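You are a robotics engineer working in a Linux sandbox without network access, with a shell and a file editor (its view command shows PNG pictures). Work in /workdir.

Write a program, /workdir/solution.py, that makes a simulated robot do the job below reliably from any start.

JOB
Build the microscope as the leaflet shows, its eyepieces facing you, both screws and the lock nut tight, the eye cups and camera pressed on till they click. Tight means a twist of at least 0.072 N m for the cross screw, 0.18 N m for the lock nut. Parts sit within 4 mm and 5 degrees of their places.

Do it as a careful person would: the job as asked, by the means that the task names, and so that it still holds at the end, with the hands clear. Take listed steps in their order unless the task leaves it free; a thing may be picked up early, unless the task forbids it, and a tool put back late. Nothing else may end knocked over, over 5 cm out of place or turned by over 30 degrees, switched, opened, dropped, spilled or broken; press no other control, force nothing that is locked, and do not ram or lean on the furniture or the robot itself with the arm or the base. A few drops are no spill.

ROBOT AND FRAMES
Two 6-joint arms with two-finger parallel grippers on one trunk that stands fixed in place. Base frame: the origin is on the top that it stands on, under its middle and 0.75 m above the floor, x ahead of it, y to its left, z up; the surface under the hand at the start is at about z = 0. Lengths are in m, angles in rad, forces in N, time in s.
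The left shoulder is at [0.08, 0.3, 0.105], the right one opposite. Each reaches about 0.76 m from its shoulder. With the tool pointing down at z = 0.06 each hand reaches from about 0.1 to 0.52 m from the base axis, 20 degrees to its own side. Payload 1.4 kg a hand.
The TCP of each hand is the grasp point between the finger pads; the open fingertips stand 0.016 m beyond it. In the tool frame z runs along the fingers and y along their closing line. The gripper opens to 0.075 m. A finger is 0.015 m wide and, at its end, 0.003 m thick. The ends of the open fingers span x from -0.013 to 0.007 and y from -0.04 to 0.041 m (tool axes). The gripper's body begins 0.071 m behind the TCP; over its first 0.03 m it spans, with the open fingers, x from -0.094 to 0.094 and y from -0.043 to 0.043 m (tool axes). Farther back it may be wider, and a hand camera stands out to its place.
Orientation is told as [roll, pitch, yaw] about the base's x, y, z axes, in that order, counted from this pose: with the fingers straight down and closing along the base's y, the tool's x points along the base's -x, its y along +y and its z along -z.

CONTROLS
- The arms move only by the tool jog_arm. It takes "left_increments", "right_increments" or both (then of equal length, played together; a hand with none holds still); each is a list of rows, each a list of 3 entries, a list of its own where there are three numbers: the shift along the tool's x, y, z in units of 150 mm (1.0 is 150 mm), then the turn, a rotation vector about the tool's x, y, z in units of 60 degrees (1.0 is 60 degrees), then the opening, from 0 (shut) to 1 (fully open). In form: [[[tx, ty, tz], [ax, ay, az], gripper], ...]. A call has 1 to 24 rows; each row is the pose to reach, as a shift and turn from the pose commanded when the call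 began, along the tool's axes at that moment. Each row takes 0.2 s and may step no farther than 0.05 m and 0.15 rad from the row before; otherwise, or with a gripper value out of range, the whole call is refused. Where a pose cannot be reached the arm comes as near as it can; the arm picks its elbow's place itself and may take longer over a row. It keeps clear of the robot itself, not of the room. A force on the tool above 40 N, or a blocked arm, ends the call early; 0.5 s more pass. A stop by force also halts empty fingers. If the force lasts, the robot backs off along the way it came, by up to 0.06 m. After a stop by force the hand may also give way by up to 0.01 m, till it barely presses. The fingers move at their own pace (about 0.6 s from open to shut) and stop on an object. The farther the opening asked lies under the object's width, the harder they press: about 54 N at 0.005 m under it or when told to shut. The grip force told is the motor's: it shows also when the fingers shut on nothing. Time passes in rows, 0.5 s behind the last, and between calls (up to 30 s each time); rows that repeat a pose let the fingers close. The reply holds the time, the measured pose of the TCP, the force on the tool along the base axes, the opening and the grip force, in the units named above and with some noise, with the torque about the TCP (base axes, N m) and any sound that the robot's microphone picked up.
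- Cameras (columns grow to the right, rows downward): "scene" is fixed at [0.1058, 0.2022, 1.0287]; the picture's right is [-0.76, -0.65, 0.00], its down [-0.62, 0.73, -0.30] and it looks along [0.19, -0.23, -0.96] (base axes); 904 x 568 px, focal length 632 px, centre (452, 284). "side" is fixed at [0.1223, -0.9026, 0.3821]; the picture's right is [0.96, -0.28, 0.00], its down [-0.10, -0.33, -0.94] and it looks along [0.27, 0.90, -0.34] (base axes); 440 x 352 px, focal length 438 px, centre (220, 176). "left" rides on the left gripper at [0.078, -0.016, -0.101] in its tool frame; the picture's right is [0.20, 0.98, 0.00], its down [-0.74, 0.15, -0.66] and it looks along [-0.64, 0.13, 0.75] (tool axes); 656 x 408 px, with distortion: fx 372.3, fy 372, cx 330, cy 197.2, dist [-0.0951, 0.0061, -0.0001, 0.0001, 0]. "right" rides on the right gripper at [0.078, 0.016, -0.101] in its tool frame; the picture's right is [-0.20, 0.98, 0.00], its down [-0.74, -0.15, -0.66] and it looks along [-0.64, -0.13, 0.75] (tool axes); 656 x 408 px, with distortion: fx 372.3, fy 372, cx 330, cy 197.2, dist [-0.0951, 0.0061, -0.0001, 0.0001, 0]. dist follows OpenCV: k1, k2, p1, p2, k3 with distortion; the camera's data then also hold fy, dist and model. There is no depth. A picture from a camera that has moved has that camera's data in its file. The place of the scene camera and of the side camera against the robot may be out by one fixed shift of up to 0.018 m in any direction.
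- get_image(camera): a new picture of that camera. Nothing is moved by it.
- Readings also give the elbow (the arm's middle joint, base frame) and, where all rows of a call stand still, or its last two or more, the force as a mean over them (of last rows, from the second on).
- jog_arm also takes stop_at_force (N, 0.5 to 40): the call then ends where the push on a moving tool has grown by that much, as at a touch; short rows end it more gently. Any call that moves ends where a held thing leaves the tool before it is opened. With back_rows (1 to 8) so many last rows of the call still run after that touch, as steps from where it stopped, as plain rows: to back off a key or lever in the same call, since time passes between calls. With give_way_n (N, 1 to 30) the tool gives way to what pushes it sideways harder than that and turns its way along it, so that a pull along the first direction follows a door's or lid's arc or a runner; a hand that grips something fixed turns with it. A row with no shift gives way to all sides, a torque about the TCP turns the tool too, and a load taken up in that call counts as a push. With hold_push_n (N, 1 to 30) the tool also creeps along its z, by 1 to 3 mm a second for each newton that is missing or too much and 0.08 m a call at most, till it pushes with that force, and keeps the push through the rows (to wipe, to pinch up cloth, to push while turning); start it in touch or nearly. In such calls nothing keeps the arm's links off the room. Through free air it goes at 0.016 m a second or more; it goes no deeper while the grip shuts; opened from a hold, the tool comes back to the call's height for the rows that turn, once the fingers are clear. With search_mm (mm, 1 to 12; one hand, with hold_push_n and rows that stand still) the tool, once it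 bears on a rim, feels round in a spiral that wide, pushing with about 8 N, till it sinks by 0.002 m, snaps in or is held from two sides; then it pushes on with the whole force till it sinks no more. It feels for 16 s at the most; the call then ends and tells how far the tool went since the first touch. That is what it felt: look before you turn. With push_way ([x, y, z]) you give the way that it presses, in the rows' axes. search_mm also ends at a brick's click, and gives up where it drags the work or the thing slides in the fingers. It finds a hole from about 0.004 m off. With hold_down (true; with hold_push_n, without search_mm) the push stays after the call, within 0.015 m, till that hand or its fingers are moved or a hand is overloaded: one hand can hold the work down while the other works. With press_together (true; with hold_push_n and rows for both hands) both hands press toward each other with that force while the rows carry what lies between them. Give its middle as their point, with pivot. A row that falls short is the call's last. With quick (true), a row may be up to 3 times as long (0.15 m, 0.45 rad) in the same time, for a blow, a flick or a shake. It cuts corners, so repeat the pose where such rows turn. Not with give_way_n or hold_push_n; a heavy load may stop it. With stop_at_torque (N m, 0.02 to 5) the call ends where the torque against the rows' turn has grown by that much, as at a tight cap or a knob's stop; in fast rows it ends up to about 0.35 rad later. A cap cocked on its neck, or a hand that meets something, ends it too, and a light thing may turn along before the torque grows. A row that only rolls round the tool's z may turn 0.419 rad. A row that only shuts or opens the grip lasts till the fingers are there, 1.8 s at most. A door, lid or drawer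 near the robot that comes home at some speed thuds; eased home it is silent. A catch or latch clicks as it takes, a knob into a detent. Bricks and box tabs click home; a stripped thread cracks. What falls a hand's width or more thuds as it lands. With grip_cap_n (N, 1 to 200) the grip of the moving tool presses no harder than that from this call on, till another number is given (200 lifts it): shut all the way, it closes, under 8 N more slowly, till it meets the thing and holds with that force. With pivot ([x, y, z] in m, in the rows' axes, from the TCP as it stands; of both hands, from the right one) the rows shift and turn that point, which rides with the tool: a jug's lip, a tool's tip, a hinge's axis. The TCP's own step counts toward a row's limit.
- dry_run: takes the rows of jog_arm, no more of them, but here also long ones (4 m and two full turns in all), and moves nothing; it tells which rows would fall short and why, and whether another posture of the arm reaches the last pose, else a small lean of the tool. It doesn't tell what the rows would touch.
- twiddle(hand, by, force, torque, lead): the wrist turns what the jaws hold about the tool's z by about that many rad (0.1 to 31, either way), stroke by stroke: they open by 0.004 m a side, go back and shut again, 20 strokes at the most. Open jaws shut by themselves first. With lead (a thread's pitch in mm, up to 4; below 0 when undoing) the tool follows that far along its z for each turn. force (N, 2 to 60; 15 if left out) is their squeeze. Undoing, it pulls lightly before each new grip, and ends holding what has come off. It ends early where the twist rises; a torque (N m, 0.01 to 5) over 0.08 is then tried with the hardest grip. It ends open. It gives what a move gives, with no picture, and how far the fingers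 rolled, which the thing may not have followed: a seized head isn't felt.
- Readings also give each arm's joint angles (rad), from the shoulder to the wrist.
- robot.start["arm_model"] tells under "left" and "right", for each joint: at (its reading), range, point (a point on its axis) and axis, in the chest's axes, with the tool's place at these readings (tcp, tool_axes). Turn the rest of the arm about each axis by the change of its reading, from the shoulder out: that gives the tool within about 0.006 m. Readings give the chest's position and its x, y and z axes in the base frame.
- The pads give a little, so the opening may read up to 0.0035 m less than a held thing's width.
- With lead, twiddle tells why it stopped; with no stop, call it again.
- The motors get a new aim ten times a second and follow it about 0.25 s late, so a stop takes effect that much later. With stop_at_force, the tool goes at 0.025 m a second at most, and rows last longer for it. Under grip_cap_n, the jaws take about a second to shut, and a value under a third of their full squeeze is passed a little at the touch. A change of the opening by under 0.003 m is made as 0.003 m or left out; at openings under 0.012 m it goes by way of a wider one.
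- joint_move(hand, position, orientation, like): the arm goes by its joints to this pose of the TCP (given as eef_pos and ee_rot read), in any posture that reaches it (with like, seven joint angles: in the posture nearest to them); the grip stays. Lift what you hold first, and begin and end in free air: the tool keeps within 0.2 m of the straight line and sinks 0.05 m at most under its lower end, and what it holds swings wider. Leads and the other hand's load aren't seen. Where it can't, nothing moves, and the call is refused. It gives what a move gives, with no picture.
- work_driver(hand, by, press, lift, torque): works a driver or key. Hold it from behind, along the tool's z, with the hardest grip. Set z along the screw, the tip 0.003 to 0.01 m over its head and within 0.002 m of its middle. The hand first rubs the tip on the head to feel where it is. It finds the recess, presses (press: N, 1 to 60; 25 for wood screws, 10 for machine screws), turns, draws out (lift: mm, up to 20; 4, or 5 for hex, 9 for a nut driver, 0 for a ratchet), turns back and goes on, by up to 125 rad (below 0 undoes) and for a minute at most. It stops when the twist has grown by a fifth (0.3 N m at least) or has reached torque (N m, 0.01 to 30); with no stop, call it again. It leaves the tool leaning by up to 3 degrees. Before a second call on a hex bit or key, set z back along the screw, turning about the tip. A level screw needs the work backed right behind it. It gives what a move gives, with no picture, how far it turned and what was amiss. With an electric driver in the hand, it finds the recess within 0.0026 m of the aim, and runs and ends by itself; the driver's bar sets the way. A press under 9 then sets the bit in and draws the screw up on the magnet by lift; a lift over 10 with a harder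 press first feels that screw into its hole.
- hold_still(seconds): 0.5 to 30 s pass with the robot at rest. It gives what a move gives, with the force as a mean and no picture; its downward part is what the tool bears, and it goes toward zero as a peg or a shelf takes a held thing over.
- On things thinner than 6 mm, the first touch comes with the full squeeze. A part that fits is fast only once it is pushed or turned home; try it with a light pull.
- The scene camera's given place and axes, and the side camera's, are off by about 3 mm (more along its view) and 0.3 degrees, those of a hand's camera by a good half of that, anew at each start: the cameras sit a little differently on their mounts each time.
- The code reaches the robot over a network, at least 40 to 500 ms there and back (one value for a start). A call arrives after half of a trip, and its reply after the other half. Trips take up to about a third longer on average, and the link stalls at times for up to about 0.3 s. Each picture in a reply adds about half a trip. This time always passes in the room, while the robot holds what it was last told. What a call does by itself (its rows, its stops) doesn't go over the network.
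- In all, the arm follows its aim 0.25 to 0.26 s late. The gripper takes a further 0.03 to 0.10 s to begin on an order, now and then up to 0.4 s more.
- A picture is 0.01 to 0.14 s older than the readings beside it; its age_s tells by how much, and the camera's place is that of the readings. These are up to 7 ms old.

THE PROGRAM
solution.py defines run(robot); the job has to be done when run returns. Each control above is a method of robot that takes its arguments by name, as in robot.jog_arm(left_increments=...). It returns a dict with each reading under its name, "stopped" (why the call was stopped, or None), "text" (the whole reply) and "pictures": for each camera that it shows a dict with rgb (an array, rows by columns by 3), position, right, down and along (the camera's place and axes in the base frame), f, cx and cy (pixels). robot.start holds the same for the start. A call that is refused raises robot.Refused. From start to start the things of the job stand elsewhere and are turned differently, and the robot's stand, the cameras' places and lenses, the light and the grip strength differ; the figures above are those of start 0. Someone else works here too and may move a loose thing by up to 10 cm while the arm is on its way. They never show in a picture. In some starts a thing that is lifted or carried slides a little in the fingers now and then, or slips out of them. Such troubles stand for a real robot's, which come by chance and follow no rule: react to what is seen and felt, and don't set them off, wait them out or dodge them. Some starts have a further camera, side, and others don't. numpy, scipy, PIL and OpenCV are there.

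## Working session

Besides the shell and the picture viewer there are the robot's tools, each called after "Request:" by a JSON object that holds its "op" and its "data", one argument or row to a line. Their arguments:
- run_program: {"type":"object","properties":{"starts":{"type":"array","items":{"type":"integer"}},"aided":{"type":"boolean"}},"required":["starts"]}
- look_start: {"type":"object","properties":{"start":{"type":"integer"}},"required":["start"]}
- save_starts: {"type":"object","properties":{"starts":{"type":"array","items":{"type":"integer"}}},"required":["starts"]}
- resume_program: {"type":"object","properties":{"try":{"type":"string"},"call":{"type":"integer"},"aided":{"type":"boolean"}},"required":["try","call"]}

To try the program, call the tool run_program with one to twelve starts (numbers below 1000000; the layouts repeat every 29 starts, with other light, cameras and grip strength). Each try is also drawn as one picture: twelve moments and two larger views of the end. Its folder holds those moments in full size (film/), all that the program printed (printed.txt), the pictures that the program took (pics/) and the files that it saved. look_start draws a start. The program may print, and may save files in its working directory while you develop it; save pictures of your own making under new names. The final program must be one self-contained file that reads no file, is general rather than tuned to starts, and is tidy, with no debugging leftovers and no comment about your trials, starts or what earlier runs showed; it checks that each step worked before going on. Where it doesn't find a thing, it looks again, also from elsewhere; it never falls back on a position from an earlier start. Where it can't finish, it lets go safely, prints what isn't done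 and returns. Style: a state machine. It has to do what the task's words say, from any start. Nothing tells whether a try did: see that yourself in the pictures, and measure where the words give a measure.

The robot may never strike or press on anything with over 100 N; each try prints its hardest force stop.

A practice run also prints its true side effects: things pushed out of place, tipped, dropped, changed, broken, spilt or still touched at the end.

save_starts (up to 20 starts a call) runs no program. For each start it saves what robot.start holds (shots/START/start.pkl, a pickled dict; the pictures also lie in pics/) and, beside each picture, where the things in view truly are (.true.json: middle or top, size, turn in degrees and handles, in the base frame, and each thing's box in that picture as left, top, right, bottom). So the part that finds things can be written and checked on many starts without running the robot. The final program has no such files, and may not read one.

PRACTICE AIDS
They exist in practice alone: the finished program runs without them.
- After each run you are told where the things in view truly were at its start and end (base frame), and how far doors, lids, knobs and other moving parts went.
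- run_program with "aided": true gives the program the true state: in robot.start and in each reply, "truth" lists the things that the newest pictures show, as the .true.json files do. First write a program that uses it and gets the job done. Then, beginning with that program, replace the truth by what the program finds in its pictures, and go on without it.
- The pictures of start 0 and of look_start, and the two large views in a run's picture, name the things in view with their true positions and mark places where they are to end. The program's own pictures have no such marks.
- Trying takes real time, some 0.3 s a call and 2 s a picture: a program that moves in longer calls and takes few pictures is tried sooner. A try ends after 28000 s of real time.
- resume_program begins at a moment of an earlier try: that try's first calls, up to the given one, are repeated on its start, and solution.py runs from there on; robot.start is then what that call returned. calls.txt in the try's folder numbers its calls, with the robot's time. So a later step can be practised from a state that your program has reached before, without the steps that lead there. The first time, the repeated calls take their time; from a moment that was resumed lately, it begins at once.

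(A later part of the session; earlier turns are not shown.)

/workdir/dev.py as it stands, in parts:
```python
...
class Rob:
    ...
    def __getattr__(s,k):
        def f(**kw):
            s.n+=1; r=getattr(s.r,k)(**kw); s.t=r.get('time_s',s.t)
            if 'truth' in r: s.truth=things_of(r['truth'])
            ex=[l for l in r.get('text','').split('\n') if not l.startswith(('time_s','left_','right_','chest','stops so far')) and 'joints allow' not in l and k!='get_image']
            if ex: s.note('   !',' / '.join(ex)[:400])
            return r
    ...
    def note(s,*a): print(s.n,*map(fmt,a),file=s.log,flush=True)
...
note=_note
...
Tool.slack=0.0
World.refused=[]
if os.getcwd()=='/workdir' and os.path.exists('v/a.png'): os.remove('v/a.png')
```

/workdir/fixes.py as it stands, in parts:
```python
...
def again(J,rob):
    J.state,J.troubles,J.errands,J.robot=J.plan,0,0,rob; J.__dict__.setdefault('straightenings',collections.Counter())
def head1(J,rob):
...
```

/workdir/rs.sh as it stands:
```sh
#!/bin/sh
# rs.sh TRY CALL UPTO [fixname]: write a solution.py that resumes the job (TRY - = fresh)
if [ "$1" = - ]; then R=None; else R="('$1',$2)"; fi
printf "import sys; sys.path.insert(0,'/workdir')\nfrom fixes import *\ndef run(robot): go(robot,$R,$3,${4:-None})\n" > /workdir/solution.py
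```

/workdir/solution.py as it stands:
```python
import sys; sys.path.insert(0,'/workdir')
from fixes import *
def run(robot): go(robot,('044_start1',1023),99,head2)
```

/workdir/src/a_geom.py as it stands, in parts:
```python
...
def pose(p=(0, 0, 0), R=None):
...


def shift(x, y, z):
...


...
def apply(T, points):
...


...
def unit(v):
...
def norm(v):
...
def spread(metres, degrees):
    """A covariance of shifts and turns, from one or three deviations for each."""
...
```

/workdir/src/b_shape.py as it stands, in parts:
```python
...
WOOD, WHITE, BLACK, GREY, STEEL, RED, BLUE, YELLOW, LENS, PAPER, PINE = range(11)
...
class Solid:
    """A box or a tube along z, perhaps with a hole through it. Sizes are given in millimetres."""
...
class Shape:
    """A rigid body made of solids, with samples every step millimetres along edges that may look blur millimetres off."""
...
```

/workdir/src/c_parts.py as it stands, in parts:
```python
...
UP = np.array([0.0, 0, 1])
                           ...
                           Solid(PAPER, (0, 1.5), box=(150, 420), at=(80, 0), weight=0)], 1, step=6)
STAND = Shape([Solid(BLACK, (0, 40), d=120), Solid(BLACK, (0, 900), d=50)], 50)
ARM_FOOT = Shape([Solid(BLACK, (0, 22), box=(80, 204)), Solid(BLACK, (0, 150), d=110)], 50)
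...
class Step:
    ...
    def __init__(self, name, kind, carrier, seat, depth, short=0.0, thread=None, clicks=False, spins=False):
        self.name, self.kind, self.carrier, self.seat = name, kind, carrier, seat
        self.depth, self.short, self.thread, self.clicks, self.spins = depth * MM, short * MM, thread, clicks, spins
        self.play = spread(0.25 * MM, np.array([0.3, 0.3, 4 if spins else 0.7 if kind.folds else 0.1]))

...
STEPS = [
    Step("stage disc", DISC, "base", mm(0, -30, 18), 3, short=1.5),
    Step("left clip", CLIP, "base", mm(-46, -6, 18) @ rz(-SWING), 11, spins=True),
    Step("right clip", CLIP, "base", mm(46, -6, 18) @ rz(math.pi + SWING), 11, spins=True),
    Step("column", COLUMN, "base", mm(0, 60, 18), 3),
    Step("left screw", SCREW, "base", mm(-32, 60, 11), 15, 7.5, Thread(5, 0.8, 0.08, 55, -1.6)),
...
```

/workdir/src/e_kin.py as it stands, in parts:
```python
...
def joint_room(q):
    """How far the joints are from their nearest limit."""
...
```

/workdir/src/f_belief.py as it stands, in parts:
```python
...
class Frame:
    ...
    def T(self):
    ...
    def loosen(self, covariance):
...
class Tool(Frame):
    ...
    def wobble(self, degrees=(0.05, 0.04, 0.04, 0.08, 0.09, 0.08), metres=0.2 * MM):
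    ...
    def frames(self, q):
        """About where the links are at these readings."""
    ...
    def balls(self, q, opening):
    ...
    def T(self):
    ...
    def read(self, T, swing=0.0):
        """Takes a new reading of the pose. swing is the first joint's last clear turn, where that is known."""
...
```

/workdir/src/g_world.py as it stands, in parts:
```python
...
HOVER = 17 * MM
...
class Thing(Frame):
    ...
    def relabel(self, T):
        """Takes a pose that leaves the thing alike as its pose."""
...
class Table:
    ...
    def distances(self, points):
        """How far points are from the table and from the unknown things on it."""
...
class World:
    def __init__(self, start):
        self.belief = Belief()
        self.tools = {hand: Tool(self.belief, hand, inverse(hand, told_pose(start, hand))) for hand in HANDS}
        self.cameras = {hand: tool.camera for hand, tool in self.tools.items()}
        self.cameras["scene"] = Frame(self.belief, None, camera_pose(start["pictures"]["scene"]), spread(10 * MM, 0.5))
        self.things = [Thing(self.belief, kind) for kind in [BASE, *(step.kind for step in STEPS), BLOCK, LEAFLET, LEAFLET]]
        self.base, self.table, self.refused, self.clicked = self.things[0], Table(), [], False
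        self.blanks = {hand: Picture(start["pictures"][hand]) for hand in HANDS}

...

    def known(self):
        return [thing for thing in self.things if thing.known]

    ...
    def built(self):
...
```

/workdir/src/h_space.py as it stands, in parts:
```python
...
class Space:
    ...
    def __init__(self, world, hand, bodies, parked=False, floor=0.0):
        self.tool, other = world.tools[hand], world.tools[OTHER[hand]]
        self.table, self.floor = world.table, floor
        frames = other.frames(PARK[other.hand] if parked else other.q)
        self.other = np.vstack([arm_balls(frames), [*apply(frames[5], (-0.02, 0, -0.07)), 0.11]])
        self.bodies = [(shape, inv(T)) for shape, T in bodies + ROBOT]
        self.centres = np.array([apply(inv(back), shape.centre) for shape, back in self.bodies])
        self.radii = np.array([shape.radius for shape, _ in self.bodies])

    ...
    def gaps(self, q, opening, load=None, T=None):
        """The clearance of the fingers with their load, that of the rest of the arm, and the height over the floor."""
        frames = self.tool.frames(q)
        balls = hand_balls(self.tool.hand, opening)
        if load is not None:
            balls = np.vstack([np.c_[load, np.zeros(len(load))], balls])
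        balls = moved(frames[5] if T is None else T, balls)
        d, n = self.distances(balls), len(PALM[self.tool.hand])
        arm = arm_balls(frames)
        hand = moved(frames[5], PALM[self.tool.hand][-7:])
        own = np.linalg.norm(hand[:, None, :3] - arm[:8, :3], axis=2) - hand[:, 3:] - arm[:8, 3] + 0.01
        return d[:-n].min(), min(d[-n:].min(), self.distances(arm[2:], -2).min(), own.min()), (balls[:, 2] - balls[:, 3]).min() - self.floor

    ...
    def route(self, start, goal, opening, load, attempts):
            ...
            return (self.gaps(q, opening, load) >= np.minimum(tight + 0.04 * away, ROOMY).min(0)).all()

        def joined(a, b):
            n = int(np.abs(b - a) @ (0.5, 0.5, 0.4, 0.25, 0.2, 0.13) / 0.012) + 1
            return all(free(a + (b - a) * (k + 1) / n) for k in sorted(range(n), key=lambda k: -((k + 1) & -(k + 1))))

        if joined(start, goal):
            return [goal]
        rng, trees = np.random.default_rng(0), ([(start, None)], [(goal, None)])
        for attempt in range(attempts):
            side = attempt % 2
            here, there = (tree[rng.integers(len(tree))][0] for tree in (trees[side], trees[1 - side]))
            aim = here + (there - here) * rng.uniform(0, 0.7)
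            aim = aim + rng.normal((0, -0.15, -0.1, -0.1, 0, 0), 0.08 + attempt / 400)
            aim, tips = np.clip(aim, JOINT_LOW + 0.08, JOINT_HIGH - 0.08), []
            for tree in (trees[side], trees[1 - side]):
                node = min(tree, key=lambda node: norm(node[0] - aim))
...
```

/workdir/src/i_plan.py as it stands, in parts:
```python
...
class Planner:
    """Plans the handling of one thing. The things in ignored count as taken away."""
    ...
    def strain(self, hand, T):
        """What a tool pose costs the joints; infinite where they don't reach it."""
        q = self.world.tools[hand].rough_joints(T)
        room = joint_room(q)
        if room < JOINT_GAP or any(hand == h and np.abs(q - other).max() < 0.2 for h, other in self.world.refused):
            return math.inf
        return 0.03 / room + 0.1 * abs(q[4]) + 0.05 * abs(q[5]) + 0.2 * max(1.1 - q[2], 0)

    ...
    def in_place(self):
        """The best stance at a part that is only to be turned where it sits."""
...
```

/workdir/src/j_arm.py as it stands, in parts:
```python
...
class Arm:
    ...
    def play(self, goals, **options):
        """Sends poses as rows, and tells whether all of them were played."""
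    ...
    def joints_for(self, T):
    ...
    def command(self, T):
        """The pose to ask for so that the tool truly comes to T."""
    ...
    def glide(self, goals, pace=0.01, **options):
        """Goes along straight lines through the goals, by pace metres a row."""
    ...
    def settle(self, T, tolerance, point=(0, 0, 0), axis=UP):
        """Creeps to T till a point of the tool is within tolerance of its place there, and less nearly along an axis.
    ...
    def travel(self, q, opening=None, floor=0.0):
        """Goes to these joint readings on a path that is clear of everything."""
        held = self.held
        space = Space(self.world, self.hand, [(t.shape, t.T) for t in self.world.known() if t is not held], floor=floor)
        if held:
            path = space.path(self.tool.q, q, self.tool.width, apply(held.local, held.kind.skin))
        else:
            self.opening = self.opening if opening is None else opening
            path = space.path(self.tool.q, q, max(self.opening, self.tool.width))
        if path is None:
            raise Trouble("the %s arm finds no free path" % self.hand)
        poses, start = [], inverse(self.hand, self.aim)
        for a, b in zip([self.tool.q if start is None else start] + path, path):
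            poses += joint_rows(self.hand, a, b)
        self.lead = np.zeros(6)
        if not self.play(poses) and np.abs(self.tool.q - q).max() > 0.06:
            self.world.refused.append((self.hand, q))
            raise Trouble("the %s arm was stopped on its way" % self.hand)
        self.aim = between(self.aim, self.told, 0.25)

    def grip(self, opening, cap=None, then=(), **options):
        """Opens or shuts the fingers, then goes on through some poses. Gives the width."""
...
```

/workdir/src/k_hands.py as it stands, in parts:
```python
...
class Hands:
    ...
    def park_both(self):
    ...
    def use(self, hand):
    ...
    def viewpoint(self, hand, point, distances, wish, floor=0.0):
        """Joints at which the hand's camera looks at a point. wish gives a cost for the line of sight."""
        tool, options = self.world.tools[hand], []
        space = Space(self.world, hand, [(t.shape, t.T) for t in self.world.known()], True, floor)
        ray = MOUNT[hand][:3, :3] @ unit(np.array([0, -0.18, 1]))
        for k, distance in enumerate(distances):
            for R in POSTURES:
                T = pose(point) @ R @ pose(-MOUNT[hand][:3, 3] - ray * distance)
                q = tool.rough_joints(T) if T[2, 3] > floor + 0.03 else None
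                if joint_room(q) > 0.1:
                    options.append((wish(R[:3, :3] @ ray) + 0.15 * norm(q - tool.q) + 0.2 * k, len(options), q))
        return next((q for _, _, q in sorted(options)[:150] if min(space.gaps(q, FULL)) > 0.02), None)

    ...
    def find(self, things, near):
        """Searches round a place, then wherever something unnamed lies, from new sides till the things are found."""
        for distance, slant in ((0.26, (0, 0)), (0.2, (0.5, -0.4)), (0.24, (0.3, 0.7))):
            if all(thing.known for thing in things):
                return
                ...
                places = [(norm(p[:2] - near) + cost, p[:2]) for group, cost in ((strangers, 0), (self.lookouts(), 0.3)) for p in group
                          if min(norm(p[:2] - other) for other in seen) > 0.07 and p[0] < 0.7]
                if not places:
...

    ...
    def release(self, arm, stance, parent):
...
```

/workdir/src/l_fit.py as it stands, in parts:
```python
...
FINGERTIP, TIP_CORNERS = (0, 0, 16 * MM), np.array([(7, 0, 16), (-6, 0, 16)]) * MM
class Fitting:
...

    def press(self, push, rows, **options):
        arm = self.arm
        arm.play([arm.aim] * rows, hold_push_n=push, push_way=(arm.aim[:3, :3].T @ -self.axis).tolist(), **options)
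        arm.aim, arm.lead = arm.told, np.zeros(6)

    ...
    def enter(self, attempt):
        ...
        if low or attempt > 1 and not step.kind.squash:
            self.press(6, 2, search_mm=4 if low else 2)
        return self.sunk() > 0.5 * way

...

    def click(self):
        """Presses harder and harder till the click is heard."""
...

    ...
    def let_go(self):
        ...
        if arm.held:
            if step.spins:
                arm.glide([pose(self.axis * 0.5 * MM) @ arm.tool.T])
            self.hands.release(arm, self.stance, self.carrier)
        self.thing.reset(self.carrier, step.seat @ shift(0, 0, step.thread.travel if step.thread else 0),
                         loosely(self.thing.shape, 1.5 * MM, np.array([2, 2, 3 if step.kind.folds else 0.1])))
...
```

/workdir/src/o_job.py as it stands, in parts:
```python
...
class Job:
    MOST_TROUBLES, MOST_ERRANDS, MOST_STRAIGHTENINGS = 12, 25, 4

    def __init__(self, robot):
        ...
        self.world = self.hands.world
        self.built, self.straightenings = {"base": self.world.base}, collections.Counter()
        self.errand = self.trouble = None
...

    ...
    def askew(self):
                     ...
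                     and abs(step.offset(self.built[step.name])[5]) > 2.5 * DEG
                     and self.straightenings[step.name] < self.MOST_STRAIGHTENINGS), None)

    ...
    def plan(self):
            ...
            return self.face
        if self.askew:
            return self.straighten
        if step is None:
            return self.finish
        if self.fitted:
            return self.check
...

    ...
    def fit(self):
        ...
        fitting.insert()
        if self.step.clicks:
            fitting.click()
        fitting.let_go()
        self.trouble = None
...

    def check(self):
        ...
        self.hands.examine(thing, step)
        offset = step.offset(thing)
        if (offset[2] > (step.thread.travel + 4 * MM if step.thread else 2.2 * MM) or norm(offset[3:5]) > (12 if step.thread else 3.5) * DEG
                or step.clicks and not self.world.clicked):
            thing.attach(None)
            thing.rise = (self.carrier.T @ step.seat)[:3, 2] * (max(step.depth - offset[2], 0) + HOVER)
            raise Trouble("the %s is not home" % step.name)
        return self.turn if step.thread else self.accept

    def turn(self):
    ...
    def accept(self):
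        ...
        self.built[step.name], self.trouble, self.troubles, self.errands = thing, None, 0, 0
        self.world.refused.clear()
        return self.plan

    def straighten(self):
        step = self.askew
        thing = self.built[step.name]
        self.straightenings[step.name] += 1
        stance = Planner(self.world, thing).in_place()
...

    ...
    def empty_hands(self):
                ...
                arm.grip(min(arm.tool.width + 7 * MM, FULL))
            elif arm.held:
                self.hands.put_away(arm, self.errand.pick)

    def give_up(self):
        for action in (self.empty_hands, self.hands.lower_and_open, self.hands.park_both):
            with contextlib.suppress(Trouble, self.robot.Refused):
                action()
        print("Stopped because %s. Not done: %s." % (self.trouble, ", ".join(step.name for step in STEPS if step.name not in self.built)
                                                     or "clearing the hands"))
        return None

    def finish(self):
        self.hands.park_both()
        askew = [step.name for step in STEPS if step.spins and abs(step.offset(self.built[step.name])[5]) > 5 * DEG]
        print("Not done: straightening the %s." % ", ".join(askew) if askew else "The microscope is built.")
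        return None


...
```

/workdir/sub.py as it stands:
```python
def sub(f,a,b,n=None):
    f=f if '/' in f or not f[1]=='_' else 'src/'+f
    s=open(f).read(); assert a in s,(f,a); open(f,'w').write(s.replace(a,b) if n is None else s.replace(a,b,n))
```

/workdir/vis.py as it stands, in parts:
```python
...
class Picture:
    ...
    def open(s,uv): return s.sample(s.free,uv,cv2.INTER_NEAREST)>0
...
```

```bash
cd /workdir; python3 - <<'EOF'
from sub import sub
s=open('src/l_fit.py').read()
a,b=s.index('    def click(self):'),s.index('    def straighten(self):')
s=s[:a]+s[b:]+'''

class Pressing:
    """Presses a part that sits on the head home with the fingertips."""

    OPENING = 26 * MM

    def __init__(self, hands, step, thing, stance):
        self.hands, self.step, self.thing, self.stance = hands, step, thing, stance
        self.arm = hands.use(stance.hand)
        thing.relabel(stance.T)
        corners = apply(stance.grip.T, TIP_CORNERS)
        tip = np.average(corners, 0, np.exp(-corners[:, 2] / MM))
        self.touch = pose(UP * thing.shape.high[2] - tip) @ stance.grip.T

    def goal(self, height):
        return self.thing.T @ shift(0, 0, height) @ self.touch

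    def look(self):
        tool, head = self.arm.tool, self.thing.parent
        tool.loosen(40 * tool.wobble())
        head.loosen(head.play / 2)
        self.hands.look(self.arm.hand)

    def run(self):
        """Pushes deeper and deeper till the click is heard. The push aims at the head's axis, or the head would spin."""
        arm, world = self.arm, self.hands.world
        arm.travel(arm.joints_for(self.goal(HOVER + 8 * MM)), self.OPENING)
        for height, tolerance in ((12 * MM, 1.5 * MM), (4 * MM, 0.7 * MM)):
            self.hands.look(arm.hand)
            arm.glide([self.goal(height)], 5 * MM)
            arm.settle(self.goal(height), tolerance, FINGERTIP, self.thing.T[:3, 2])
        start, axis, place = self.goal(0), self.thing.T[:3, 2], self.thing.T[:3, 3]
        inward = unit((self.thing.parent.T[:3, 3] - apply(start, FINGERTIP)) * (1, 1, 0))
        way, aside = inward * norm(axis[:2]) - UP * axis[2], np.zeros(3)
        for depth in np.arange(3, 25, 3) * MM:
            going = arm.play([arm.command(pose(way * (depth - back) + aside) @ start) for back in (2 * MM, 1 * MM, 0, 0, 0)])
            self.look()
            drift = self.thing.T[:3, 3] - place
            aside -= 0.7 * (drift - axis * (axis @ drift))
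            note("pressed", depth, self.step.offset(self.thing), drift * 1000, arm.force)
            if world.clicked or not going or norm(arm.force) > 30 or norm(drift) > 8 * MM:
                break
        arm.play([arm.command(pose(axis * height) @ start) for height in (0, 4 * MM, 10 * MM, HOVER + 8 * MM)])
'''
s=s.replace('''    def press(self, push, rows, **options):
        arm = self.arm
        arm.play([arm.aim] * rows, hold_push_n=push, push_way=(arm.aim[:3, :3].T @ -self.axis).tolist(), **options)
''','''    def feel_round(self, millimetres):
        arm = self.arm
        arm.play([arm.aim] * 2, hold_push_n=6, push_way=(arm.aim[:3, :3].T @ -self.axis).tolist(), search_mm=millimetres)
''').replace("self.press(6, 2, search_mm=4 if low else 2)","self.feel_round(4 if low else 2)")
s=s.replace('''        if arm.held:
            if step.spins:
                arm.glide([pose(self.axis * 0.5 * MM) @ arm.tool.T])
            self.hands.release(arm, self.stance, self.carrier)
''','''        if step.spins:
            arm.glide([pose(self.axis * 0.5 * MM) @ arm.tool.T])
        self.hands.release(arm, self.stance, self.carrier)
''')
open('src/l_fit.py','w').write(s)
sub('o_job.py','''        if self.step.clicks:
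            fitting.click()
''','')
sub('o_job.py','''        offset = step.offset(thing)
        if (offset[2] > (step.thread.travel + 4 * MM if step.thread else 2.2 * MM) or norm(offset[3:5]) > (12 if step.thread else 3.5) * DEG
                or step.clicks and not self.world.clicked):
''','''        if self.askew:
            return self.straighten
        offset = step.offset(thing)
        if offset[2] > step.highest or norm(offset[3:5]) > (12 if step.thread else 4) * DEG:
''')
sub('o_job.py','''        return self.turn if step.thread else self.accept
''','''        if step.clicks and not self.world.clicked:
            return self.press
        return self.turn if step.thread else self.accept

    def press(self):
        step, thing = self.step, self.fitted
        self.tries["pressing", step.name] += 1
        stance = Planner(self.world, thing).in_place()
        if stance is None or self.tries["pressing", step.name] > self.MOST_TRIES:
            self.undone.append("the click of the " + step.name)
            return self.accept
        Pressing(self.hands, step, thing, stance).run()
        thing.loosen(spread(0.7 * MM, 0.1))
        return self.check
''')
sub('o_job.py','MOST_TROUBLES, MOST_ERRANDS, MOST_STRAIGHTENINGS = 12, 25, 4','MOST_TROUBLES, MOST_ERRANDS, MOST_TRIES = 12, 25, 4')
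sub('o_job.py','self.built, self.straightenings = {"base": self.world.base}, collections.Counter()','self.built, self.tries, self.undone = {"base": self.world.base}, collections.Counter(), []')
sub('o_job.py','self.straightenings[step.name] < self.MOST_STRAIGHTENINGS','self.tries["straightening", step.name] < self.MOST_TRIES')
sub('o_job.py','self.straightenings[step.name] += 1','self.tries["straightening", step.name] += 1')
sub('o_job.py','''        self.world.refused.clear()
        return self.plan
''','''        self.world.refused.clear()
        self.tries.clear()
        return self.plan
''')
sub('o_job.py','''        print("Stopped because %s. Not done: %s." % (self.trouble, ", ".join(step.name for step in STEPS if step.name not in self.built)
                                                     or "clearing the hands"))
        return None

    def finish(self):
        self.hands.park_both()
        askew = [step.name for step in STEPS if step.spins and abs(step.offset(self.built[step.name])[5]) > 5 * DEG]
        print("Not done: straightening the %s." % ", ".join(askew) if askew else "The microscope is built.")
        return None
''','''        print("Stopped because %s." % self.trouble)
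        return self.report

    def finish(self):
        self.hands.park_both()
        return self.report

    def report(self):
        for step in STEPS:
            if step.name not in self.built:
                self.undone.append("the " + step.name)
            elif step.spins and abs(step.offset(self.built[step.name])[5]) > 5 * DEG:
                self.undone.append("the heading of the " + step.name)
        print("Not done: %s." % ", ".join(self.undone) if self.undone else "The microscope is built.")
''')
sub('c_parts.py','''        self.play = spread(0.25''','''        self.highest = thread.travel + 4 * MM if thread else 3.5 * MM if clicks else 2.2 * MM
        self.play = spread(0.25''')
sub('c_parts.py','''STAND = Shape([Solid(BLACK, (0, 40), d=120), Solid(BLACK, (0, 900), d=50)], 50)''','''STAND = Shape([Solid(BLACK, (0, 40), d=120), Solid(BLACK, (0, 900), d=50), Solid(BLACK, (100, 1100), d=240, at=(-100, 0))], 50)''')
sub('h_space.py','''        return d[:-n].min(), min(d[-n:].min(), self.distances(arm[2:], -2).min(), own.min()), (balls[:, 2] - balls[:, 3]).min() - self.floor''',
'''        stretch = frames[0][:3, 0] @ (frames[4][:3, 3] - frames[0][:3, 3]) - 0.04
        body = min(d[-n:].min(), self.distances(arm[2:], -2).min(), own.min(), stretch)
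        return d[:-n].min(), body, (balls[:, 2] - balls[:, 3]).min() - self.floor''')
sub('h_space.py','np.random.default_rng(0), (','self.rng, (')
sub('h_space.py','self.table, self.floor = world.table, floor','self.table, self.floor, self.rng = world.table, floor, world.rng')
sub('g_world.py','''        self.blanks =''','''        self.rng = np.random.default_rng(0)
        self.blanks =''')
sub('g_world.py','''    def known(self):''','''    def refuses(self, hand, q):
        """Whether an attempt has failed at about these joint angles."""
        return any(hand == other and np.abs(q - p).max() < 0.2 for other, p in self.refused)

    def known(self):''')
sub('i_plan.py','any(hand == h and np.abs(q - other).max() < 0.2 for h, other in self.world.refused)','self.world.refuses(hand, q)')
sub('k_hands.py','if joint_room(q) > 0.1:','if joint_room(q) > 0.1 and not self.world.refuses(hand, q):')
sub('k_hands.py','> 0.07 and p[0] < 0.7]','> 0.07 and -0.02 < p[0] < 0.7]')
sub('j_arm.py','''        if path is None:
''','''        if path is None:
            self.world.refused.append((self.hand, q))
''')
sub('./dev.py','World.refused=[]\n','World.refused=[]\nWorld.rng=np.random.default_rng(0)\n')
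sub('./dev.py'," and k!='get_image']"," and (k!='get_image' or 'heard' in l or 'snap' in l)]")
sub('./fixes.py',"J.__dict__.setdefault('straightenings',collections.Counter())","J.__dict__.setdefault('tries',collections.Counter()); J.__dict__.setdefault('undone',[])")
EOF
cat > lg.sh <<'EOF'
#!/bin/sh
# lg.sh RUN [width] [start] [from call] [to call]: the log without look lines, strokes thinned
grep -v -e '  look' -e '   patch' -e '   review' -e 'next=take' -e 'next=set_down' -e 'next=fit' -e next=check -e next=accept -e next=recover -e '   leaflet' -e nudged -e '   T ' -e ' probe' -e 'held up' /workdir/runs/$(printf %03d $1)_start${3:-*}/log.txt | awk -v f=${4:-0} -v t=${5:-99999} '(($1+0>=f && $1+0<=t) || $1+0==0) && (!/  stroke/ || n++%15==0)' | sed 's/; the commanded pose is now the measured one//; s/== checkpoint/==/' | cut -c1-${2:-200}
EOF
grep -n "STAND\|ROBOT" src/*.py | cut -c1-140
```

```text
src/c_parts.py:119:STAND = Shape([Solid(BLACK, (0, 40), d=120), Solid(BLACK, (0, 900), d=50), Solid(BLACK, (100, 1100), d=240, at=(-100, 0))
src/g_world.py:68:ROBOT = [(STAND, np.eye(4))] + [(ARM_FOOT, shift(x, y, 0)) for x, y, _ in ROOT.values()]
src/g_world.py:166:        bodies = [(t.shape, t.T) for t in [thing] + [t for t in view.amount if t is not thing and t.known]] + ROBOT
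src/h_find.py:21:        self.bodies = [(shape, self.back @ T) for shape, T in ROBOT]
src/h_space.py:17:        self.bodies = [(shape, inv(T)) for shape, T in bodies + ROBOT]
src/i_plan.py:143:        for shape, T in self.others + ROBOT:
src/n_base.py:43:                   *(shape.distance(apply(inv(T), balls[:, :3])).min() - 0.011 for shape, T in self.planner.others + ROBOT)
```

```bash
cd /workdir; python3 - <<'EOF'
from sub import sub
sub('c_parts.py',''', Solid(BLACK, (100, 1100), d=240, at=(-100, 0))], 50)''','''], 50)
TRUNK = Shape([Solid(BLACK, (100, 1100), d=240, at=(-100, 0))], 50)''')
sub('h_space.py','for shape, T in bodies + ROBOT]','for shape, T in [*bodies, (TRUNK, np.eye(4)), *ROBOT]]')
EOF
./rs.sh 044_start1 1023 99 head2
```

```text
(no output)
```

Request:
{"op": "resume_program", "data": {
  "try": "044_start1",
  "call": 1023,
  "aided": true
}}

```text
start 1: the program ran to its end; ended at 5323 s after 1422 calls; force stops 0; side effects: none; picture: runs/052_start1/film.png
truly, at the start (base frame, m): microscope base middle [0.361, -0.376, 0.015], turned -92.0 degrees; stage disc middle [0.166, -0.244, 0.004], turned 85.0 degrees; stage clip middle [0.087, -0.442, 0.009], turned -126.0 degrees; stage clip middle [0.15, -0.45, 0.009], turned 165.0 degrees; upright column middle [0.607, -0.025, 0.089], turned -122.0 degrees; long spacer middle [0.137, -0.125, 0.035], turned 121.0 degrees; ring lamp middle [0.422, -0.201, 0.01], turned 177.0 degrees; short spacer middle [0.478, -0.041, 0.01], turned 79.0 degrees; focus arm middle [0.253, -0.194, 0.025], turned -179.0 degrees; zoom barrel middle [0.471, -0.511, 0.051], turned 90.0 degrees; binocular head middle [0.546, -0.698, 0.031], turned 175.0 degrees; eyepiece middle [0.214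, -0.631, 0.022], turned -93.0 degrees; eyepiece middle [0.41, -0.546, 0.022], turned -99.0 degrees; camera tube middle [0.3, -0.55, 0.021], turned 162.0 degrees; cross screw middle [0.517, -0.628, 0.004], turned 10.0 degrees; cross screw middle [0.31, -0.627, 0.004], turned 24.0 degrees
truly, at the end (base frame, m): microscope base middle [0.361, -0.376, 0.015], turned -92.0 degrees; stage disc middle [0.331, -0.375, 0.022], turned 80.0 degrees; stage clip middle [0.35, -0.342, 0.027], turned -119.0 degrees; stage clip middle [0.348, -0.409, 0.027], turned 116.0 degrees; upright column middle [0.421, -0.379, 0.107], turned 88.0 degrees; long spacer middle [0.421, -0.379, 0.061], turned 88.0 degrees; ring lamp middle [0.362, -0.377, 0.106], turned -92.0 degrees; short spacer middle [0.421, -0.379, 0.126], turned 88.0 degrees; focus arm middle [0.369, -0.377, 0.161], turned -92.0 degrees; zoom barrel middle [0.332, -0.377, 0.159], turned 89.0 degrees; binocular head middle [0.306, -0.632, 0.031], turned 108.0 degrees; eyepiece middle [0.042, -0.466, 0.014], turned -163.0 degrees; eyepiece middle [0.134, -0.36, 0.014], turned 167.0 degrees; camera tube middle [0.385, -0.376, 0.195], turned 90.0 degrees; cross screw middle [0.422, -0.346, 0.02], turned 86.0 degrees; lock nut middle [0.421, -0.379, 0.194], turned -102.0 degrees
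Stopped because no camera tube is found.
Not done: the camera tube, the camera.
```

```bash
cd /workdir; ./lg.sh 52 170 | grep -v -e ' seen' -e ' hover' | tail -90
```

```text
1087 grip binocular head 0.0557 [0.8 -0.3 0.2|0.2 -0.6 0.0]
1089 straightened [-0.8 0.7 -0.9|1.1 0.2 -0.3] [-3.1 1.3 -0.3]
1094 result 0.6838 300.4 [0.1 0.2 -0.2|0.3 0.1 -0.9] [1.3 1.2 1.2|0.4 0.4 0.5]
1094 == left eyepiece next=plan t=2179
1094 errand left eyepiece eyepiece True r c0.4 l0 w28 h-118 z40 r c1.1 l0 w28 h-3 z40 b0.6 [0.311 -0.346]
1104 grip eyepiece 0.0266 [-0.5 -0.0 0.4|-0.3 0.2 -0.1]
1119 home [0.6 -0.2 2.4|-1.2 -0.1 1.3] [-2.3 0.5 5.5]
1123 result 0.7812 87.94 [-0.1 -0.2 -0.4|-0.7 0.3 0.0] [0.6 0.5 0.6|0.7 0.8 0.1]
1123 == right eyepiece next=plan t=2217
1123 errand right eyepiece eyepiece True r c0.5 l10 w28 h45^ z40 r c1.1 l10 w28 h-18 z40 b0.5 [0.307 -0.407]
1132 grip eyepiece 0.0266 [1.0 0.2 1.0|-0.3 0.2 -0.3]
1148 home [0.8 -0.1 1.3|0.4 -1.3 0.1] [-1 1.8 4.4]
1152 result 0.7759 94.39 [-0.3 0.2 -0.1|0.2 -0.4 -0.0] [0.5 0.5 0.5|0.7 0.7 0.1]
1152 == left eye cup next=plan t=2257
1152 errand left eye cup eye cup True r c0.5 l0 w34 h-134 z19 r c1.2 l0 w34 h-3 z19 b0.6 [0.286 -0.344]
1164    ! stopped in row 1 (right hand): the held thing left the tool
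1164 grip eye cup 0.0297 [0.6 -0.6 1.0|-0.2 0.3 0.3]
1179 home [-0.1 -0.4 1.0|0.3 -0.3 0.7] [-1.8 0.6 6]
1183 result 0.7368 194.4 [-0.2 -0.0 1.5|0.1 -0.7 0.0] [0.3 0.4 0.6|0.8 0.9 0.1]
1183 == left eye cup next=press t=2298
1191 pressed 0.003 [-0.3 0.1 1.8|-0.5 -0.2 -0.0] [-0.104 0.0309 -0.113] [-1.7 -2.8 4.9]
1193 pressed 0.006 [-0.3 0.0 1.7|-0.3 -0.2 0.0] [0.376 0.75 -0.199] [-5.2 -0.5 3.8]
1194    ! heard: snap
1195 pressed 0.009 [-0.3 -0.0 1.7|-0.1 -0.2 0.0] [0.732 1.31 -0.389] [-9.2 0 15.7]
1197 result 0.7504 183.6 [0.3 0.2 2.7|-0.2 -0.2 0.0] [0.4 0.6 0.5|0.4 0.4 0.1]
1197 == right eye cup next=plan t=2312
1197 errand right eye cup eye cup True r c0.7 l10 w34 h90^ z19 r c1.1 l10 w34 h-19 z19 b0.5 [0.282 -0.404]
1205 grip eye cup 0.03 [0.7 0.1 0.4|0.2 -0.2 0.4]
1224 home [-0.2 -0.1 2.0|0.5 -0.8 -0.2] [-0.8 0 3.4]
1228 result 0.8125 184.8 [-0.3 0.0 2.0|0.2 -0.1 -0.0] [0.3 0.3 0.5|0.9 0.8 0.1]
1228 == right eye cup next=press t=2356
1236 pressed 0.003 [-0.3 0.1 1.8|-0.4 -0.2 -0.0] [0.358 -0.526 0.0721] [-4.8 -1.5 5.2]
1238 pressed 0.006 [-0.2 0.1 1.8|-0.6 -0.7 -0.0] [0.697 -0.762 0.38] [-8.4 -1.9 9.3]
1239    ! heard: snap
1240 pressed 0.009 [-0.2 0.1 1.7|-0.6 -0.8 0.0] [1.28 -0.577 0.994] [-8.4 -1 6.3]
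1242 result 0.7181 203.1 [-1.1 -0.4 1.1|-0.6 -0.8 0.0] [0.4 0.2 0.4|0.3 0.3 0.1]
1242 == camera tube next=plan t=2373
1242 errand camera tube camera tube True r c0.6 l33 w30 h-45 z27 r c1.4 l33 w30 h-17 z27 b0.9 [0.353 -0.378]
1245 TROUBLE the camera tube is not in its place
1247 == camera tube next=plan t=2382
1247 errand camera tube camera tube True r c0.6 l33 w30 h-45 z27 r c1.4 l33 w30 h-17 z27 b0.9 [0.353 -0.378]
1258 grip camera tube 0.0286 [-0.1 0.1 0.8|-0.1 0.2 0.5]
1270    ! the right tool went since the first touch: [-0.0008, 0.0003, -0.0001]
1279    ! the right tool went since the first touch: [0.001, -0.0008, 0.0003]
1289    ! the right tool went since the first touch: [0.0004, -0.0006, 0.0002]
1298    ! the right tool went since the first touch: [-0.0009, -0.0007, 0.0001]
1307    ! the right tool went since the first touch: [-0.0009, -0.0005, 0.0004]
1316    ! the right tool went since the first touch: [-0.001, -0.0004, -0.0002]
1319 TROUBLE the camera tube does not go in
1320    ! heard: thud, thud, thud, thud
1325 put camera tube [11.3 1.1 8.8|-0.1 -3.0 0.8]
1329 == camera tube next=plan t=2568
1329 == camera tube next=straighten t=2568
1329 straighten binocular head [0.8 0.7 -0.3|-0.6 0.2 2.6] r c0.5 l33 w56 h1 z31
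1332 TROUBLE the binocular head is not in its place
1332 == camera tube next=plan t=2579
1332 == camera tube next=straighten t=2579
1332 straighten binocular head [0.8 0.7 -0.3|-0.6 0.2 2.7] r c0.5 l33 w56 h1 z31
1334 TROUBLE the binocular head is not in its place
1334 == camera tube next=plan t=2580
1334 == camera tube next=straighten t=2580
1334 straighten binocular head [0.8 0.7 -0.3|-0.6 0.2 2.7] r c0.5 l33 w56 h1 z31
1336 TROUBLE the binocular head is not in its place
1336 == camera tube next=plan t=2582
1336 == camera tube next=straighten t=2582
1336 straighten binocular head [0.8 0.7 -0.4|-0.6 0.2 2.7] r c0.5 l33 w56 h1 z31
1338 TROUBLE the binocular head is not in its place
1338 == camera tube next=plan t=2584
1338 errand camera tube camera tube True r c0.6 l33 w30 h0 z27 r c1.5 l33 w30 h-30 z27 b0.9 [0.355 -0.379]
1341 TROUBLE the camera tube is not in its place
1343 == camera tube next=plan t=2594
1343 errand camera tube camera tube True r c0.6 l45 w30 h-15 z27 r c1.6 l45 w30 h-30 z27 b1.1 [0.355 -0.379]
1358 grip camera tube 0.0288 [0.9 0.3 0.0|0.3 0.3 -0.2]
1371 home [-1.4 0.0 -0.9|-0.0 0.2 0.4] [0.2 0.6 2.2]
1375 result 0.2302 95.92 [0.0 0.0 0.0|0.0 0.0 0.0] [1.7 1.7 1.5|2.0 2.0 0.1]
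1377 result 0.2076 31.55 [0.0 0.0 0.0|0.0 0.0 0.0] [1.7 1.7 1.5|2.0 2.0 0.1]
1379 result 0.2287 81.52 [0.0 0.0 0.0|0.0 0.0 0.0] [1.7 1.7 1.5|2.0 2.0 0.1]
1381 result 0.2575 31.9 [0.0 0.0 0.0|0.0 0.0 0.0] [1.7 1.7 1.5|2.0 2.0 0.1]
1381 TROUBLE the camera tube is not in its place
1585 == camera tube next=plan t=3160
1816 TROUBLE no camera tube is found
1816 == camera tube next=plan t=3734
2023 TROUBLE no camera tube is found
2023 == camera tube next=plan t=4254
2240 TROUBLE no camera tube is found
2240 == camera tube next=plan t=4799
2443 TROUBLE no camera tube is found
2443 == camera tube next=give_up t=5316
2445 == camera tube next=report t=5323
2445 == camera tube next=None t=5323
```

```bash
cd /workdir; grep -v -e nudged -e '   T' runs/052_start1/log.txt | awk '$1>=1258 && $1<=1321' | grep -v 'held up' | cut -c1-165 | head -48; python3 ov.py 52 1262 1267 1269 1271 1318 1322 -s 0.7
```

```text
1258 grip camera tube 0.0286 [-0.1 0.1 0.8|-0.1 0.2 0.5]
1259 == checkpoint camera tube next=fit t=2399
1262   look cup:112/0.70 head:89/0.32 tube:58/0.20 eyepi:41/0.82 nut:24/0.19 cup:13/0.73
1262 held thing not seen 0.1995 58.12
1264   look cup:121/0.74 head:83/0.44 tube:58/0.19 eyepi:50/0.69 cup:41/0.78 nut:16/0.64 eyepi:10/0.27
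1264 held thing not seen 0.1888 58.12
1267 hover [1.0 -1.1 16.3|-0.3 -0.8 0.5] [0.6 0.6 0.5|0.5 0.5 0.5] [-3.1 1.9 -2.7]
1268 probe [3.6 -0.7 3.2|-0.4 -2.8 0.7] [-3.3 0.6 15.5]
1269   look cup:107/0.80 tube:58/0.20 eyepi:49/0.39 cup:56/0.61 head:57/0.38 camer:13/0.24 eyepi:16/0.51 nut:11/0.00
1269 held thing not seen 0.1969 58.12
1269 seen [0.5 2.2 4.8|0.5 -2.5 2.5] [-3.3 0.6 15.5]
1270    ! the right tool went since the first touch: [-0.0008, 0.0003, -0.0001]
1271   look cup:113/0.83 cup:59/0.60 tube:57/0.18 eyepi:52/0.35 head:51/0.55 camer:29/0.44 eyepi:16/0.53
1271 held thing not seen 0.1781 57.36
1271 seen [1.3 2.9 7.5|0.8 -5.3 1.8] [-2.1 -1.3 12]
1273   look cup:102/0.84 cup:62/0.59 eyepi:52/0.38 tube:55/0.25 head:50/0.52 camer:35/0.23 eyepi:18/0.58
1273 held thing not seen 0.2501 55.24
1275   look cup:87/0.78 head:64/0.17 tube:58/0.34 eyepi:53/0.29 cup:52/0.65 nut:13/0.31 arm:16/0.51 eyepi:15/0.56
1275 held thing not seen 0.335 58.12
1278 hover [1.6 2.3 12.5|-0.2 -0.5 0.0] [1.0 1.1 0.9|1.3 1.3 1.4] [-2.5 0.4 16.3]
1279    ! the right tool went since the first touch: [0.001, -0.0008, 0.0003]
1280   look cup:103/0.78 head:87/0.37 tube:58/0.38 eyepi:55/0.51 arm:31/0.39 nut:21/0.57 cup:30/0.75 eyepi:7/0.32
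1280 held thing not seen 0.3847 58.12
1280 seen [0.4 0.2 6.4|-0.7 1.2 -1.5] [-4.5 1.2 10.7]
1282   look cup:120/0.83 head:86/0.59 tube:58/0.36 eyepi:56/0.57 cup:40/0.77 arm:34/0.39 nut:24/0.60 eyepi:9/0.16
1282 held thing not seen 0.3608 58.12
1284   look cup:119/0.74 head:80/0.62 tube:58/0.32 eyepi:55/0.64 cup:42/0.67 arm:25/0.00 nut:22/0.28 eyepi:10/0.36
1284 held thing not seen 0.3199 58.12
1288 hover [2.2 -0.8 14.5|-0.5 -0.2 0.1] [1.2 1.2 1.0|1.7 1.7 1.6] [-4.3 0.3 11.8]
1289    ! the right tool went since the first touch: [0.0004, -0.0006, 0.0002]
1290   look cup:113/0.86 head:87/0.50 tube:58/0.30 eyepi:51/0.63 cup:37/0.62 nut:17/0.96 eyepi:7/0.09
1290 held thing not seen 0.3021 58.12
1290 seen [1.7 -0.3 5.6|0.0 0.5 0.5] [-3.9 0.7 6.1]
1292   look cup:119/0.85 head:85/0.32 tube:58/0.37 eyepi:50/0.41 cup:44/0.75 nut:14/0.92 eyepi:9/0.23 arm:16/0.02
1292 held thing not seen 0.3722 58.12
1294   look cup:119/0.72 head:81/0.41 tube:58/0.36 eyepi:52/0.71 cup:39/0.71 arm:19/0.00 nut:18/0.94 eyepi:9/0.37
1294 held thing not seen 0.3602 58.12
1297 hover [-0.2 -0.3 13.1|-0.0 -0.5 0.1] [1.4 1.4 1.2|1.9 1.9 1.9] [-3 0.8 16.8]
1298    ! the right tool went since the first touch: [-0.0009, -0.0007, 0.0001]
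1299   look cup:130/0.79 head:71/0.27 tube:58/0.40 eyepi:52/0.38 cup:42/0.73 nut:22/0.03 eyepi:6/0.24 arm:19/0.39
1299 held thing not seen 0.3974 58.12
1299 seen [1.4 1.5 9.0|0.7 -0.8 0.5] [-1.4 1.1 12.1]
1301   look cup:114/0.86 head:79/0.37 tube:58/0.37 eyepi:52/0.42 cup:46/0.74 nut:15/0.62 arm:20/0.07 eyepi:9/0.11
1301 held thing not seen 0.3746 58.12
1303   look cup:118/0.85 head:84/0.36 tube:58/0.29 eyepi:52/0.44 cup:42/0.69 arm:23/0.37 nut:17/0.66 eyepi:10/0.34
1303 held thing not seen 0.2934 58.12
1306 hover [1.5 1.6 16.5|0.6 -0.4 0.4] [1.6 1.6 1.3|2.2 2.2 2.2] [-2.7 1.3 13.6]
1307    ! the right tool went since the first touch: [-0.0009, -0.0005, 0.0004]
1262 cup:112/0.70 head:89/0.32 tube:58/0.20 eyepi:41/0.82 nut:24/0.19 cup:13/0.73
1267 cup:121/0.74 head:83/0.44 tube:58/0.19 eyepi:50/0.69 cup:41/0.78 nut:16/0.64 eyepi:10/0.27
1269 cup:107/0.80 tube:58/0.20 eyepi:49/0.39 cup:56/0.61 head:57/0.38 camer:13/0.24 eyepi:16/0.51 nut:11/0.00
1271 cup:113/0.83 cup:59/0.60 tube:57/0.18 eyepi:52/0.35 head:51/0.55 camer:29/0.44 eyepi:16/0.53
1318 cup:123/0.83 head:65/0.57 tube:58/0.32 eyepi:52/0.54 cup:47/0.39 nut:19/0.73 eyepi:12/0.24 arm:10/0.37
1322 base:90/0.89 camer:85/0.20 tube:58/0.31 colum:8/0.31
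```

View /workdir/v/a.png

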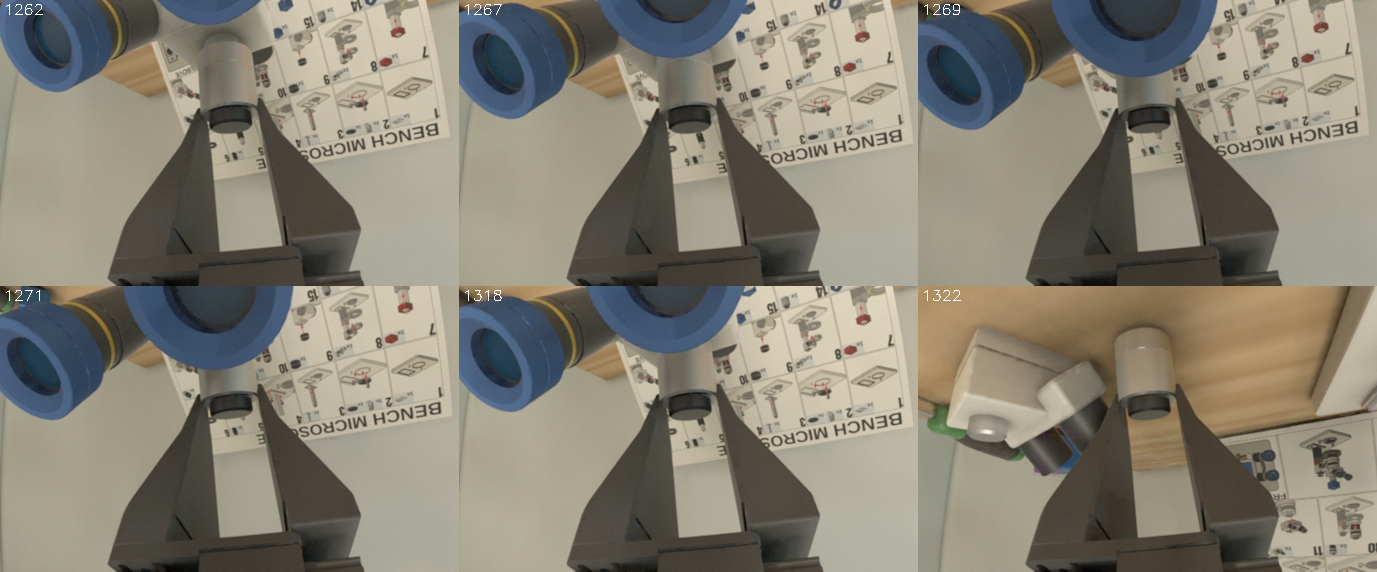

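```bash
cd /workdir; grep -e look runs/052_start1/log.txt | awk '($1>=1243 && $1<=1259)||($1>=1340 && $1<=1381)' | grep -o -e '^[0-9]*' -e 'tube:[0-9./]*' | paste -sd' '; python3 ov.py 52 1245 1254 1262 1322 1353 1362 1375 1379 -s 2.3 -k tube -c 0,0,150,150
```

```text
1245 tube:93/0.37 1247 1249 tube:93/0.52 1252 tube:133/0.67 1254 tube:106/0.65 1341 tube:94/0.38 1343 1345 tube:92/0.49 1348 tube:123/0.70 1351 tube:100/0.69 1362 tube:54/0.82 1365 tube:36/0.88 1369 tube:32/0.92 1371 tube:37/0.92 1375 tube:96/0.23 1377 tube:32/0.21 1379 tube:82/0.23 1381 tube:32/0.26
1245 base:70/0.95 tube:93/0.37 block:92/0.86
1254 tube:106/0.65 block:97/0.70 camer:58/0.77 base:18/0.96
1262 cup:112/0.70 head:89/0.32 tube:58/0.20 eyepi:41/0.82 nut:24/0.19 cup:13/0.73
1322 base:90/0.89 camer:85/0.20 tube:58/0.31 colum:8/0.31
1353 base:79/0.83 tube:100/0.69 camer:88/0.05 colum:16/0.55 screw:6/0.89
1362 cup:130/0.01 cup:85/0.12 tube:54/0.82 head:47/0.27 nut:29/0.87 eyepi:21/0.17 eyepi:16/0.01 arm:9/0.39
1375 cup:149/0.02 cup:129/0.17 tube:96/0.23 camer:65/0.79 eyepi:34/0.29 eyepi:32/0.03 head:30/0.02 nut:25/0.81 arm:22/0.49
1379 base:108/0.88 lamp:199/0.85 cup:160/0.26 barre:137/0.84 cup:125/0.09 head:95/0.21 tube:82/0.23 arm:81/0.67 eyepi:32/0.34 eyepi:29/0.10 disc:17/0.75 space:16/0.69 colum:11/0.58 nut:10/0.99
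```

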